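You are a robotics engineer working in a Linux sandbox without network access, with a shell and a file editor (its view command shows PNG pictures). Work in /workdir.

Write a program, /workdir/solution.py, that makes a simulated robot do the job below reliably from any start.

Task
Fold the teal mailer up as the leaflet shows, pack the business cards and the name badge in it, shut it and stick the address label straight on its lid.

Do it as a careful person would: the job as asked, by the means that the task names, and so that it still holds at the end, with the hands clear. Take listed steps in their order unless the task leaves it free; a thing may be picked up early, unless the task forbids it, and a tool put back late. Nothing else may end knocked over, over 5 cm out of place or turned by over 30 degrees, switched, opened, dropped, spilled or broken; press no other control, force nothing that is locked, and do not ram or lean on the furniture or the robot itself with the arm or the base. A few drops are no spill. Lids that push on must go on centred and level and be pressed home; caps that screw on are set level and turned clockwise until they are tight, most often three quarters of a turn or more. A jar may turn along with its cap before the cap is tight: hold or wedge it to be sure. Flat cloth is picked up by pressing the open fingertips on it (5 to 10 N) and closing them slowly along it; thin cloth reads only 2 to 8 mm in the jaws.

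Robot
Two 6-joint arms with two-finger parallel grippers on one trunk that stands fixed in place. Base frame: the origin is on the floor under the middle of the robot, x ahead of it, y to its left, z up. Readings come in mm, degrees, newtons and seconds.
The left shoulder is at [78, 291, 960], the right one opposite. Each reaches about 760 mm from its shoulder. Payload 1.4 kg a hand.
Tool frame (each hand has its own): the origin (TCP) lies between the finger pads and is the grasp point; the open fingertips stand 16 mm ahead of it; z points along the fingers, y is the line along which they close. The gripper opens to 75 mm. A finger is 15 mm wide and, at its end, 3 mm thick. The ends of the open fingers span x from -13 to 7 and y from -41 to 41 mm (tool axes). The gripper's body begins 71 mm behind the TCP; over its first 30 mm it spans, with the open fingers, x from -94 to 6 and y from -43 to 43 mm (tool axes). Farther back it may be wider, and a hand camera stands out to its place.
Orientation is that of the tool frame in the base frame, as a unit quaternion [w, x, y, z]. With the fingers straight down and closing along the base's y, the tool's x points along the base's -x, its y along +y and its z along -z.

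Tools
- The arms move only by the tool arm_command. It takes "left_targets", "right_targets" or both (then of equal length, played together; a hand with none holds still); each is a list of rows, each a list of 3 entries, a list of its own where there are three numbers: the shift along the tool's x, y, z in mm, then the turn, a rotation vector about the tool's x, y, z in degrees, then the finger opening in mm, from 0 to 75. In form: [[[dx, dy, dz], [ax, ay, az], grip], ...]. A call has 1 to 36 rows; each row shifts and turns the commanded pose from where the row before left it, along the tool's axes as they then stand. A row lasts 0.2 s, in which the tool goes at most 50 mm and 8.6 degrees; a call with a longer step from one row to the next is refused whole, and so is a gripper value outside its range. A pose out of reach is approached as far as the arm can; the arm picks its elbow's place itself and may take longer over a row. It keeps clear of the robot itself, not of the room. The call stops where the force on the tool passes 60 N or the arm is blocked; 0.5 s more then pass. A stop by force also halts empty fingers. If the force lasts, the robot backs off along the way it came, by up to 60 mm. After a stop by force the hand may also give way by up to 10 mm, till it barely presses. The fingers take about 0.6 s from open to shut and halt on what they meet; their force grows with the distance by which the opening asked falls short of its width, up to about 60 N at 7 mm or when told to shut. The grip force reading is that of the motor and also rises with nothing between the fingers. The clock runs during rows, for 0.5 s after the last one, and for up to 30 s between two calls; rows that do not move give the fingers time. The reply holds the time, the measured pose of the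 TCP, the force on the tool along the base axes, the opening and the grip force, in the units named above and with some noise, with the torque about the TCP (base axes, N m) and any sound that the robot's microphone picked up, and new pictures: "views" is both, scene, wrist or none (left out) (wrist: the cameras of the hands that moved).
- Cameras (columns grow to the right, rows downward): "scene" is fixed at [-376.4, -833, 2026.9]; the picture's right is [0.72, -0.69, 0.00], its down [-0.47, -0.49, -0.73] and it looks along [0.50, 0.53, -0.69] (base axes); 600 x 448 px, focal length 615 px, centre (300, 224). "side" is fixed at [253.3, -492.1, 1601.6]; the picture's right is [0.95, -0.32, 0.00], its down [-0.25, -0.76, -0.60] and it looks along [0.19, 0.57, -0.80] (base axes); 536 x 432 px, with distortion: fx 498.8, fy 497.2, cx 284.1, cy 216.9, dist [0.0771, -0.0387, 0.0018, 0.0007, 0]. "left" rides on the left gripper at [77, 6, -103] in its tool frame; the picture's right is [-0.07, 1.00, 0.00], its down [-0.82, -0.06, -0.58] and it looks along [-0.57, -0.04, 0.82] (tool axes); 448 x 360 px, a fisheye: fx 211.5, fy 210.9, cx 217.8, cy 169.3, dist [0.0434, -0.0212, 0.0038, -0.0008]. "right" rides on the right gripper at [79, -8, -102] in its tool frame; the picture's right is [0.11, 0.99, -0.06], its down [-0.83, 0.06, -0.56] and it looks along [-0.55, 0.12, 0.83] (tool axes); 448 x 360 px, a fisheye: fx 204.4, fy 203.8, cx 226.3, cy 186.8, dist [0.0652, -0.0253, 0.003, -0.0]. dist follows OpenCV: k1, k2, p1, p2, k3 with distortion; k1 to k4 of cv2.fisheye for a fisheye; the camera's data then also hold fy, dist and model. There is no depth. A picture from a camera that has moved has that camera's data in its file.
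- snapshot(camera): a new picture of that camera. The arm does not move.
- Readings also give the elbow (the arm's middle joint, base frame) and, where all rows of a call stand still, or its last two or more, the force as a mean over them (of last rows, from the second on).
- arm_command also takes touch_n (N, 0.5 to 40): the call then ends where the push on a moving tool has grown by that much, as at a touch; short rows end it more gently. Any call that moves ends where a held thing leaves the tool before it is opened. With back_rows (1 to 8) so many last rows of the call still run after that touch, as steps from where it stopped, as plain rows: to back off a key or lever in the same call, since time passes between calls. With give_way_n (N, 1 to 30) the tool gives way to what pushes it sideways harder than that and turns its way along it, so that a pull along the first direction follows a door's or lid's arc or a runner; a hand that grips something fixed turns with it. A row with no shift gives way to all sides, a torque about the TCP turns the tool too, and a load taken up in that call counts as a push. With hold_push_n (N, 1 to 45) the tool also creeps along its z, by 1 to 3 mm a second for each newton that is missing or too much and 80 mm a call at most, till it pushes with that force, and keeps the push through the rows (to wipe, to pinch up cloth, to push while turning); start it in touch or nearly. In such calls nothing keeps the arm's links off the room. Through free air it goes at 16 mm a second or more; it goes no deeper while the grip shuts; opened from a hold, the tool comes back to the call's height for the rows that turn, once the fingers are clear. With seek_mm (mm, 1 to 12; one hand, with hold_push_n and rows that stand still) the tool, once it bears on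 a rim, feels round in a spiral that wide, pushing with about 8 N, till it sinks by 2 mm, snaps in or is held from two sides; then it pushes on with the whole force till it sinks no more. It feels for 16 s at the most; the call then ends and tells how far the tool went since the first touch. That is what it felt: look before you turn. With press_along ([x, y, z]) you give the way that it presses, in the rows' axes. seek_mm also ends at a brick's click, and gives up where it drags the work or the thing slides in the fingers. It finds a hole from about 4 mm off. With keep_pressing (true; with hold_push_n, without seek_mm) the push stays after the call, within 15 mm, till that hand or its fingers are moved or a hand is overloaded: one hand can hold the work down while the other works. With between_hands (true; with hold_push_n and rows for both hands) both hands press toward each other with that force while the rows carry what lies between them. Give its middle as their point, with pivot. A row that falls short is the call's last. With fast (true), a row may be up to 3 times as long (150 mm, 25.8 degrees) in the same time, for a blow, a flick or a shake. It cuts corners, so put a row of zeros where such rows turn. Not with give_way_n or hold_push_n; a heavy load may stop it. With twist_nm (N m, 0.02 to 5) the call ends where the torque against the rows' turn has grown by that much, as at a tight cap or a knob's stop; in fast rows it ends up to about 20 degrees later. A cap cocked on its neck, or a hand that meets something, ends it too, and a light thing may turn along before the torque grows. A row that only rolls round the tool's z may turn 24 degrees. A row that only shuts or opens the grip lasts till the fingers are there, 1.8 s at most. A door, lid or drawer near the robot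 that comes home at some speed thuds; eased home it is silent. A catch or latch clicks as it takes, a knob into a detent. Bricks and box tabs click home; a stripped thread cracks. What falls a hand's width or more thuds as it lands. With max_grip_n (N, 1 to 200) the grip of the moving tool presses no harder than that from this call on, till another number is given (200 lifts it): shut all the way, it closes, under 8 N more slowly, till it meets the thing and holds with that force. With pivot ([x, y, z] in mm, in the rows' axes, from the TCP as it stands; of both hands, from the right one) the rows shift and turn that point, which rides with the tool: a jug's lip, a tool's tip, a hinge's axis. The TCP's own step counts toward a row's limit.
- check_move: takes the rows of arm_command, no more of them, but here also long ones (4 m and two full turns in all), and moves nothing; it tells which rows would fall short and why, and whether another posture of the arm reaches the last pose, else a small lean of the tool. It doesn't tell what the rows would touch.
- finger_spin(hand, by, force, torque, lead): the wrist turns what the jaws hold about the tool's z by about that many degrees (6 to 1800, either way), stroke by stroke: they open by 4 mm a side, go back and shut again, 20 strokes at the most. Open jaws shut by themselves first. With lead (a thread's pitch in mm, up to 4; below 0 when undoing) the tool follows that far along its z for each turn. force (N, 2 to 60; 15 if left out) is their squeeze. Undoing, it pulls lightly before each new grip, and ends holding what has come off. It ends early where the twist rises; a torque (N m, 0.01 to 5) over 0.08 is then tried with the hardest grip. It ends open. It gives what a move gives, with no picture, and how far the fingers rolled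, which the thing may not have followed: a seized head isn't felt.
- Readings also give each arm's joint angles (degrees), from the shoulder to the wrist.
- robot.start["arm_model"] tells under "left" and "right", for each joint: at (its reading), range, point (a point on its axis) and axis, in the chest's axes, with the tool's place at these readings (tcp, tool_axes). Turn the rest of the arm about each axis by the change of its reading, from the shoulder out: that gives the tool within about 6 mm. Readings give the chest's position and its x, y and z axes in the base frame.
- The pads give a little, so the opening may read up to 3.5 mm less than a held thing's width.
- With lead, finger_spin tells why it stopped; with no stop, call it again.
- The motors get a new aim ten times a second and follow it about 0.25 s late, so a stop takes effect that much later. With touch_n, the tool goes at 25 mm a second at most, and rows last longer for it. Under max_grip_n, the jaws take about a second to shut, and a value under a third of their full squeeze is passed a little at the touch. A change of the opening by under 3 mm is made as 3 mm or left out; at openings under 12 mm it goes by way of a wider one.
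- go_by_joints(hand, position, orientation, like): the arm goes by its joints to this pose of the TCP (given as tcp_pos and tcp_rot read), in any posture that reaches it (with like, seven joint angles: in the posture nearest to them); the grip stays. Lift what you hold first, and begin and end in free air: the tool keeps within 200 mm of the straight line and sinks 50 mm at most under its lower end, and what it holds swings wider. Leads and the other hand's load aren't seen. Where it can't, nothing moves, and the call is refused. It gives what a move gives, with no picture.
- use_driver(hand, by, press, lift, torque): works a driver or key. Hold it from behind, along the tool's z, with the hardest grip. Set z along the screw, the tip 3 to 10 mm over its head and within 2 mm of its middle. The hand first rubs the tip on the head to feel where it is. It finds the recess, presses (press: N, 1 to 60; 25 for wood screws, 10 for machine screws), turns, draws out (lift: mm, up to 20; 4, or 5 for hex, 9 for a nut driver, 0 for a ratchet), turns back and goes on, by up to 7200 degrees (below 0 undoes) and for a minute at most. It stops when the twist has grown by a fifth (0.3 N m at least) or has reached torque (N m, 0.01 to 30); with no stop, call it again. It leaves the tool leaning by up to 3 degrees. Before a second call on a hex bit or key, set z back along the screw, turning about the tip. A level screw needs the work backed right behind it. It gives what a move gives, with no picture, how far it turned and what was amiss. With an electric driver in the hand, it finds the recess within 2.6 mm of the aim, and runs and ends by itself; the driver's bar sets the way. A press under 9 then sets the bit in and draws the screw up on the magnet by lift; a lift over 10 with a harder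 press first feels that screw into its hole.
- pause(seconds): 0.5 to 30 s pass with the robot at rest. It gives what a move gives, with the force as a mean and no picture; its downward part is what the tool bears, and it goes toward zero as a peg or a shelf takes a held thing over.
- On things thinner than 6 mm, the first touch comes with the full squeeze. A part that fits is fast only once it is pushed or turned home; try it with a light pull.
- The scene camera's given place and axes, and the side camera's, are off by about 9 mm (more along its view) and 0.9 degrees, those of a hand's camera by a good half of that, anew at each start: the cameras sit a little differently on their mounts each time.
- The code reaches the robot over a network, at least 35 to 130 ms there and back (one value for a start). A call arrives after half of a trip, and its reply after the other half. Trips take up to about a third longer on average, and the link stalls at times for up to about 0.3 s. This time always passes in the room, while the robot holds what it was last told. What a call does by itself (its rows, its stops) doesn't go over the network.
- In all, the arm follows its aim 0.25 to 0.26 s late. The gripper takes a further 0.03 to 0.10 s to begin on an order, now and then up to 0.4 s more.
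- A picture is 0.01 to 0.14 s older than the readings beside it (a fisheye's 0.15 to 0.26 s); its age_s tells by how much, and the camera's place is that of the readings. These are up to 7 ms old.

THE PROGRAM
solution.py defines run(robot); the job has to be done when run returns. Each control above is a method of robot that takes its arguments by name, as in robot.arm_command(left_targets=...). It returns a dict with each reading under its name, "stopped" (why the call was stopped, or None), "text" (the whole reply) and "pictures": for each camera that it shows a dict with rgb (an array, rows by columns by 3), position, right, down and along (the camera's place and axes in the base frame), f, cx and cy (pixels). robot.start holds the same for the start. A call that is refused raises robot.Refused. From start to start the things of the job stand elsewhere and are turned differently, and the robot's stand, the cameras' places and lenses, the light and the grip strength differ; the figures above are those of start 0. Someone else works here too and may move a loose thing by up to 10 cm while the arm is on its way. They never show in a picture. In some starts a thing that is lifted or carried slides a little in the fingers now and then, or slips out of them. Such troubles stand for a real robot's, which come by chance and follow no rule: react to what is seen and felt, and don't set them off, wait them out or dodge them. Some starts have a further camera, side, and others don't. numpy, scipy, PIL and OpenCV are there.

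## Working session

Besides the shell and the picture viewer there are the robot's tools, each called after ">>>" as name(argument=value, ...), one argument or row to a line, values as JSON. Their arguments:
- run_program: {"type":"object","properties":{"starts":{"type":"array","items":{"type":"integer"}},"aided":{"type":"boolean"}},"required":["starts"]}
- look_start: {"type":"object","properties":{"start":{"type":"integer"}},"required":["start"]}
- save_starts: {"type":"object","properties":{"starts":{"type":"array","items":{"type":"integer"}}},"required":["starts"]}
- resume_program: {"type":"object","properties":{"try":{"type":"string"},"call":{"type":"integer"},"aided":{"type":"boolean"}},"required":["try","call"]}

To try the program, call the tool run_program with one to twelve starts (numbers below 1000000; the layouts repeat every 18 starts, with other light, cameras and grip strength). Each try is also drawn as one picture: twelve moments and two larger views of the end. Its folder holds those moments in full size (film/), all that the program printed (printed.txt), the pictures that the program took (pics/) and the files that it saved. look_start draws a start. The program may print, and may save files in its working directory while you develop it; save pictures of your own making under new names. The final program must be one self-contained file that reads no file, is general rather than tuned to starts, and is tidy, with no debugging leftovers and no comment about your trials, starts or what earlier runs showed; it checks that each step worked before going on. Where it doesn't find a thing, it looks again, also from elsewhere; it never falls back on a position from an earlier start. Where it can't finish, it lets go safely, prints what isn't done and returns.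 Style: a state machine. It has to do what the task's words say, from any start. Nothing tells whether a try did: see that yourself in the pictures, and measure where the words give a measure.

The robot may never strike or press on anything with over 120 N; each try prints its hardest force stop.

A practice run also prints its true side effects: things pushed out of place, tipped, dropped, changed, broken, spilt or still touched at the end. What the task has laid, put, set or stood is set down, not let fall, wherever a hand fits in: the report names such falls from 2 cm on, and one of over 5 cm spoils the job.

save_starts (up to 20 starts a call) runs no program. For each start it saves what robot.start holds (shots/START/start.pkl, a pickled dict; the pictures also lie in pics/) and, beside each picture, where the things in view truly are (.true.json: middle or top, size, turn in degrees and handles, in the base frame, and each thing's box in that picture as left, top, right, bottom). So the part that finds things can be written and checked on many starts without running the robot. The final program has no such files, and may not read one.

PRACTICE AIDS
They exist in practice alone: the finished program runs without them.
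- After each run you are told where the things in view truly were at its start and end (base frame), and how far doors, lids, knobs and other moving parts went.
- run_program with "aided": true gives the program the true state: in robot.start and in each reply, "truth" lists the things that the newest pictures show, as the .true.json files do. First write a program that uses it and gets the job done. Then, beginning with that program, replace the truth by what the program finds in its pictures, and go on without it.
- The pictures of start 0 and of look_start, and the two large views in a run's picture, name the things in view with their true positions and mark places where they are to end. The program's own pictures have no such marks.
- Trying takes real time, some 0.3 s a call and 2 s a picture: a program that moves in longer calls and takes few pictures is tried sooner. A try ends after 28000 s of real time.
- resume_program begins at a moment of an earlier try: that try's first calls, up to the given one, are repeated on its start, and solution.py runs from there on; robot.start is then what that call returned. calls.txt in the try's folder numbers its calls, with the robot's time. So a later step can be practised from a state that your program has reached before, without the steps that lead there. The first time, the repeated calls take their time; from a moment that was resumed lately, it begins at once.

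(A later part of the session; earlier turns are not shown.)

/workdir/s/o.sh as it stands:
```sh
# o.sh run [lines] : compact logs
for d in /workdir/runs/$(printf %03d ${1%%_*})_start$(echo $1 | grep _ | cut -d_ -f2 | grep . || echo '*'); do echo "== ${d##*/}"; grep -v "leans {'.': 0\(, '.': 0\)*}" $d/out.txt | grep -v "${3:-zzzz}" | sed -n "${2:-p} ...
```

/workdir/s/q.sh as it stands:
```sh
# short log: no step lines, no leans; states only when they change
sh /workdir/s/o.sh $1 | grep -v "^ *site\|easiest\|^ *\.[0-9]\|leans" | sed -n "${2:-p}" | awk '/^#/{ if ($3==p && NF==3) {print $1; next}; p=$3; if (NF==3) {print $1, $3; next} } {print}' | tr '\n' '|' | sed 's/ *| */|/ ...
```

>>> resume_program(
  try="121_start17",
  call=517,
  aided=true,
)

```text
start 17: the program ran to its end; ended at 1320 s after 50 calls; force stops 0; side effects: none; picture: runs/123_start17/film.png
truly, at the start (base frame, mm): teal mailer middle [468.0, -237.0, 748.0], turned -114.0 degrees; business cards middle [374.0, -532.0, 756.0], turned 155.0 degrees; teal mailer inside top [472.0, -239.0, 749.0], turned -114.0 degrees; name badge middle [618.0, -514.0, 755.0], turned 102.0 degrees; address label middle [693.0, 33.0, 822.0], turned -90.0 degrees; name slat middle [343.0, -700.0, 764.0], turned -105.0 degrees; teal mailer left front ear middle [443.0, -92.0, 748.0], turned to -0.0 degrees (shut 90.0, open 0.0); name slat middle [380.0, -710.0, 764.0], turned -105.0 degrees; name slat middle [416.0, -719.0, 764.0], turned -105.0 degrees; teal mailer front wall middle [392.0, -203.0, 748.0], turned to 0.0 degrees (shut 90.0, open 0.0); slat holder middle [434.0, -724.0, 754.0], turned -105.0 degrees; teal mailer left outer wall middle [521.0, -119.0, 748.0],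 turned to 0.0 degrees (shut 90.0, open 0.0); teal mailer left wall top middle [534.0, -90.0, 748.0], turned to 0.0 degrees (shut 90.0, open 0.0); name slat middle [453.0, -729.0, 764.0], turned -105.0 degrees; teal mailer left inner wall middle [547.0, -62.0, 748.0], turned to 0.0 degrees (shut 90.0, open 0.0); teal mailer right inner wall middle [389.0, -413.0, 748.0], turned to 0.0 degrees (shut 90.0, open 0.0)
truly, at the end (base frame, mm): teal mailer middle [458.0, -144.0, 748.0], turned -77.0 degrees; business cards middle [471.0, -174.0, 758.0], turned -167.0 degrees; teal mailer inside top [462.0, -143.0, 749.0], turned -77.0 degrees; name badge middle [464.0, -102.0, 757.0], turned -168.0 degrees; address label middle [460.0, -158.0, 805.0], turned -78.0 degrees; teal mailer left wall top middle [437.0, -48.0, 806.0], turned to 95.6 degrees (shut 90.0, open 0.0); teal mailer right wall top middle [479.0, -241.0, 806.0], turned to 95.6 degrees (shut 90.0, open 0.0); teal mailer left lid wing middle [439.0, -59.0, 783.0], turned to 102.8 degrees (shut 90.0, open 0.0); teal mailer lid middle [458.0, -144.0, 804.0], turned to 91.5 degrees (shut 90.0, open 0.0); teal mailer right lid wing middle [477.0, -230.0, 783.0], turned to 102.9 degrees (shut 90.0, open 0.0); teal mailer left inner wall middle [437.0, -51.0, 777.0], turned to 83.7 degrees (shut 90.0, open 0.0); teal mailer left outer wall middle [436.0, -46.0, 777.0], turned to 89.6 degrees (shut 90.0, open 0.0); teal mailer right inner wall middle [479.0, -238.0, 777.0], turned to 83.7 degrees (shut 90.0, open 0.0); teal mailer right outer wall middle [480.0, -243.0, 777.0], turned to 89.6 degrees (shut 90.0, open 0.0); teal mailer right front ear middle [449.0, -247.0, 775.0], turned to 89.5 degrees (shut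 90.0, open 0.0); teal mailer back wall middle [511.0, -132.0, 777.0], turned to 90.7 degrees (shut 90.0, open 0.0)
truly, parts that move: teal mailer left front ear turns from 90 (shut) to 0 (open) degrees: -0 at the start, -0 to 89.5 on the way, 89.5 at the end; teal mailer front wall turns from 90 (shut) to 0 (open) degrees: 0 at the start, 0 to 90.2 on the way, 89.4 at the end; teal mailer left outer wall turns from 90 (shut) to 0 (open) degrees: 0 at the start, 0 to 89.6 on the way, 89.6 at the end; teal mailer left wall top turns from 90 (shut) to 0 (open) degrees: 0 at the start, 0 to 96.6 on the way, 95.6 at the end; teal mailer left inner wall turns from 90 (shut) to 0 (open) degrees: 0 at the start, 0 to 83.7 on the way, 83.7 at the end; teal mailer right inner wall turns from 90 (shut) to 0 (open) degrees: 0 at the start, 0 to 83.7 on the way, 83.7 at the end; teal mailer lid turns from 90 (shut) to 0 (open) degrees: 2.4 at the start, -2.5 to 91.5 on the way, 91.5 at the end; teal mailer tuck flap turns from 90 (shut) to 0 (open) degrees: 0.1 at the start, 0.1 to 113.9 on the way, 88 at the end
```

```bash
cd /workdir/s; sh q.sh 122; sh q.sh 123
```

```text
== 122_start15|#639 take_label|label 26.2 85 15 1 [194.1 376 ] 0.0|T 448,64/-83 fr=90 ba=91 LID=92 fl=88 lfe=90 lbe=90 lw=103 lo=90 lt=96 li=84 rfe=90 rbe=90 rw=103 ro=90 rt=96 ri=84|M [-1 -0.9 -0.1] ?0.00 LID=85|#648|label 3.8 0 15 1 [ 0 684.7] 0.0|#657 stick_label|~#658 address label [451 51 859] -79 35|T 448,64/-83|held 0 0.45 [0 0 0] [-0 0 -0]|#672 press_label|#691 inspect|T 449,65/-84|M [-1.4 -0.8 -0.1] ?0.00 LID=85|askew 4.1 [ 9.4 -4.4 60.4]|#697 t1686 real 116 cpu 8|

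== 123_start17|#517 take_label|label 21.4 0 -45 -1 [ 10.1 1659.5] 0.0|#525 stick_label|~#526 address label [ 462 -159 865] -84 31|T 447,-142/-78 fr=89 ba=91 LID=92 fl=88 lfe=90 lbe=90 lw=103 lo=88 lt=96 li=84 rfe=90 rbe=90 rw=103 ro=90 rt=96 ri=84|M [-0.3 0.1 0.4] ?0.01 LID=84|held 1 0.89 [-4.9 0.2 -0.1] [-1.6 -3.1 -3.9]|#541 press_label|#561 inspect|T 447,-142/-78|M [-1.3 -1.2 0 ] ?0.00 LID=84|askew 0.0 [12.2 0.4 60.3]|#567 t1319 real 111 cpu 5|
```

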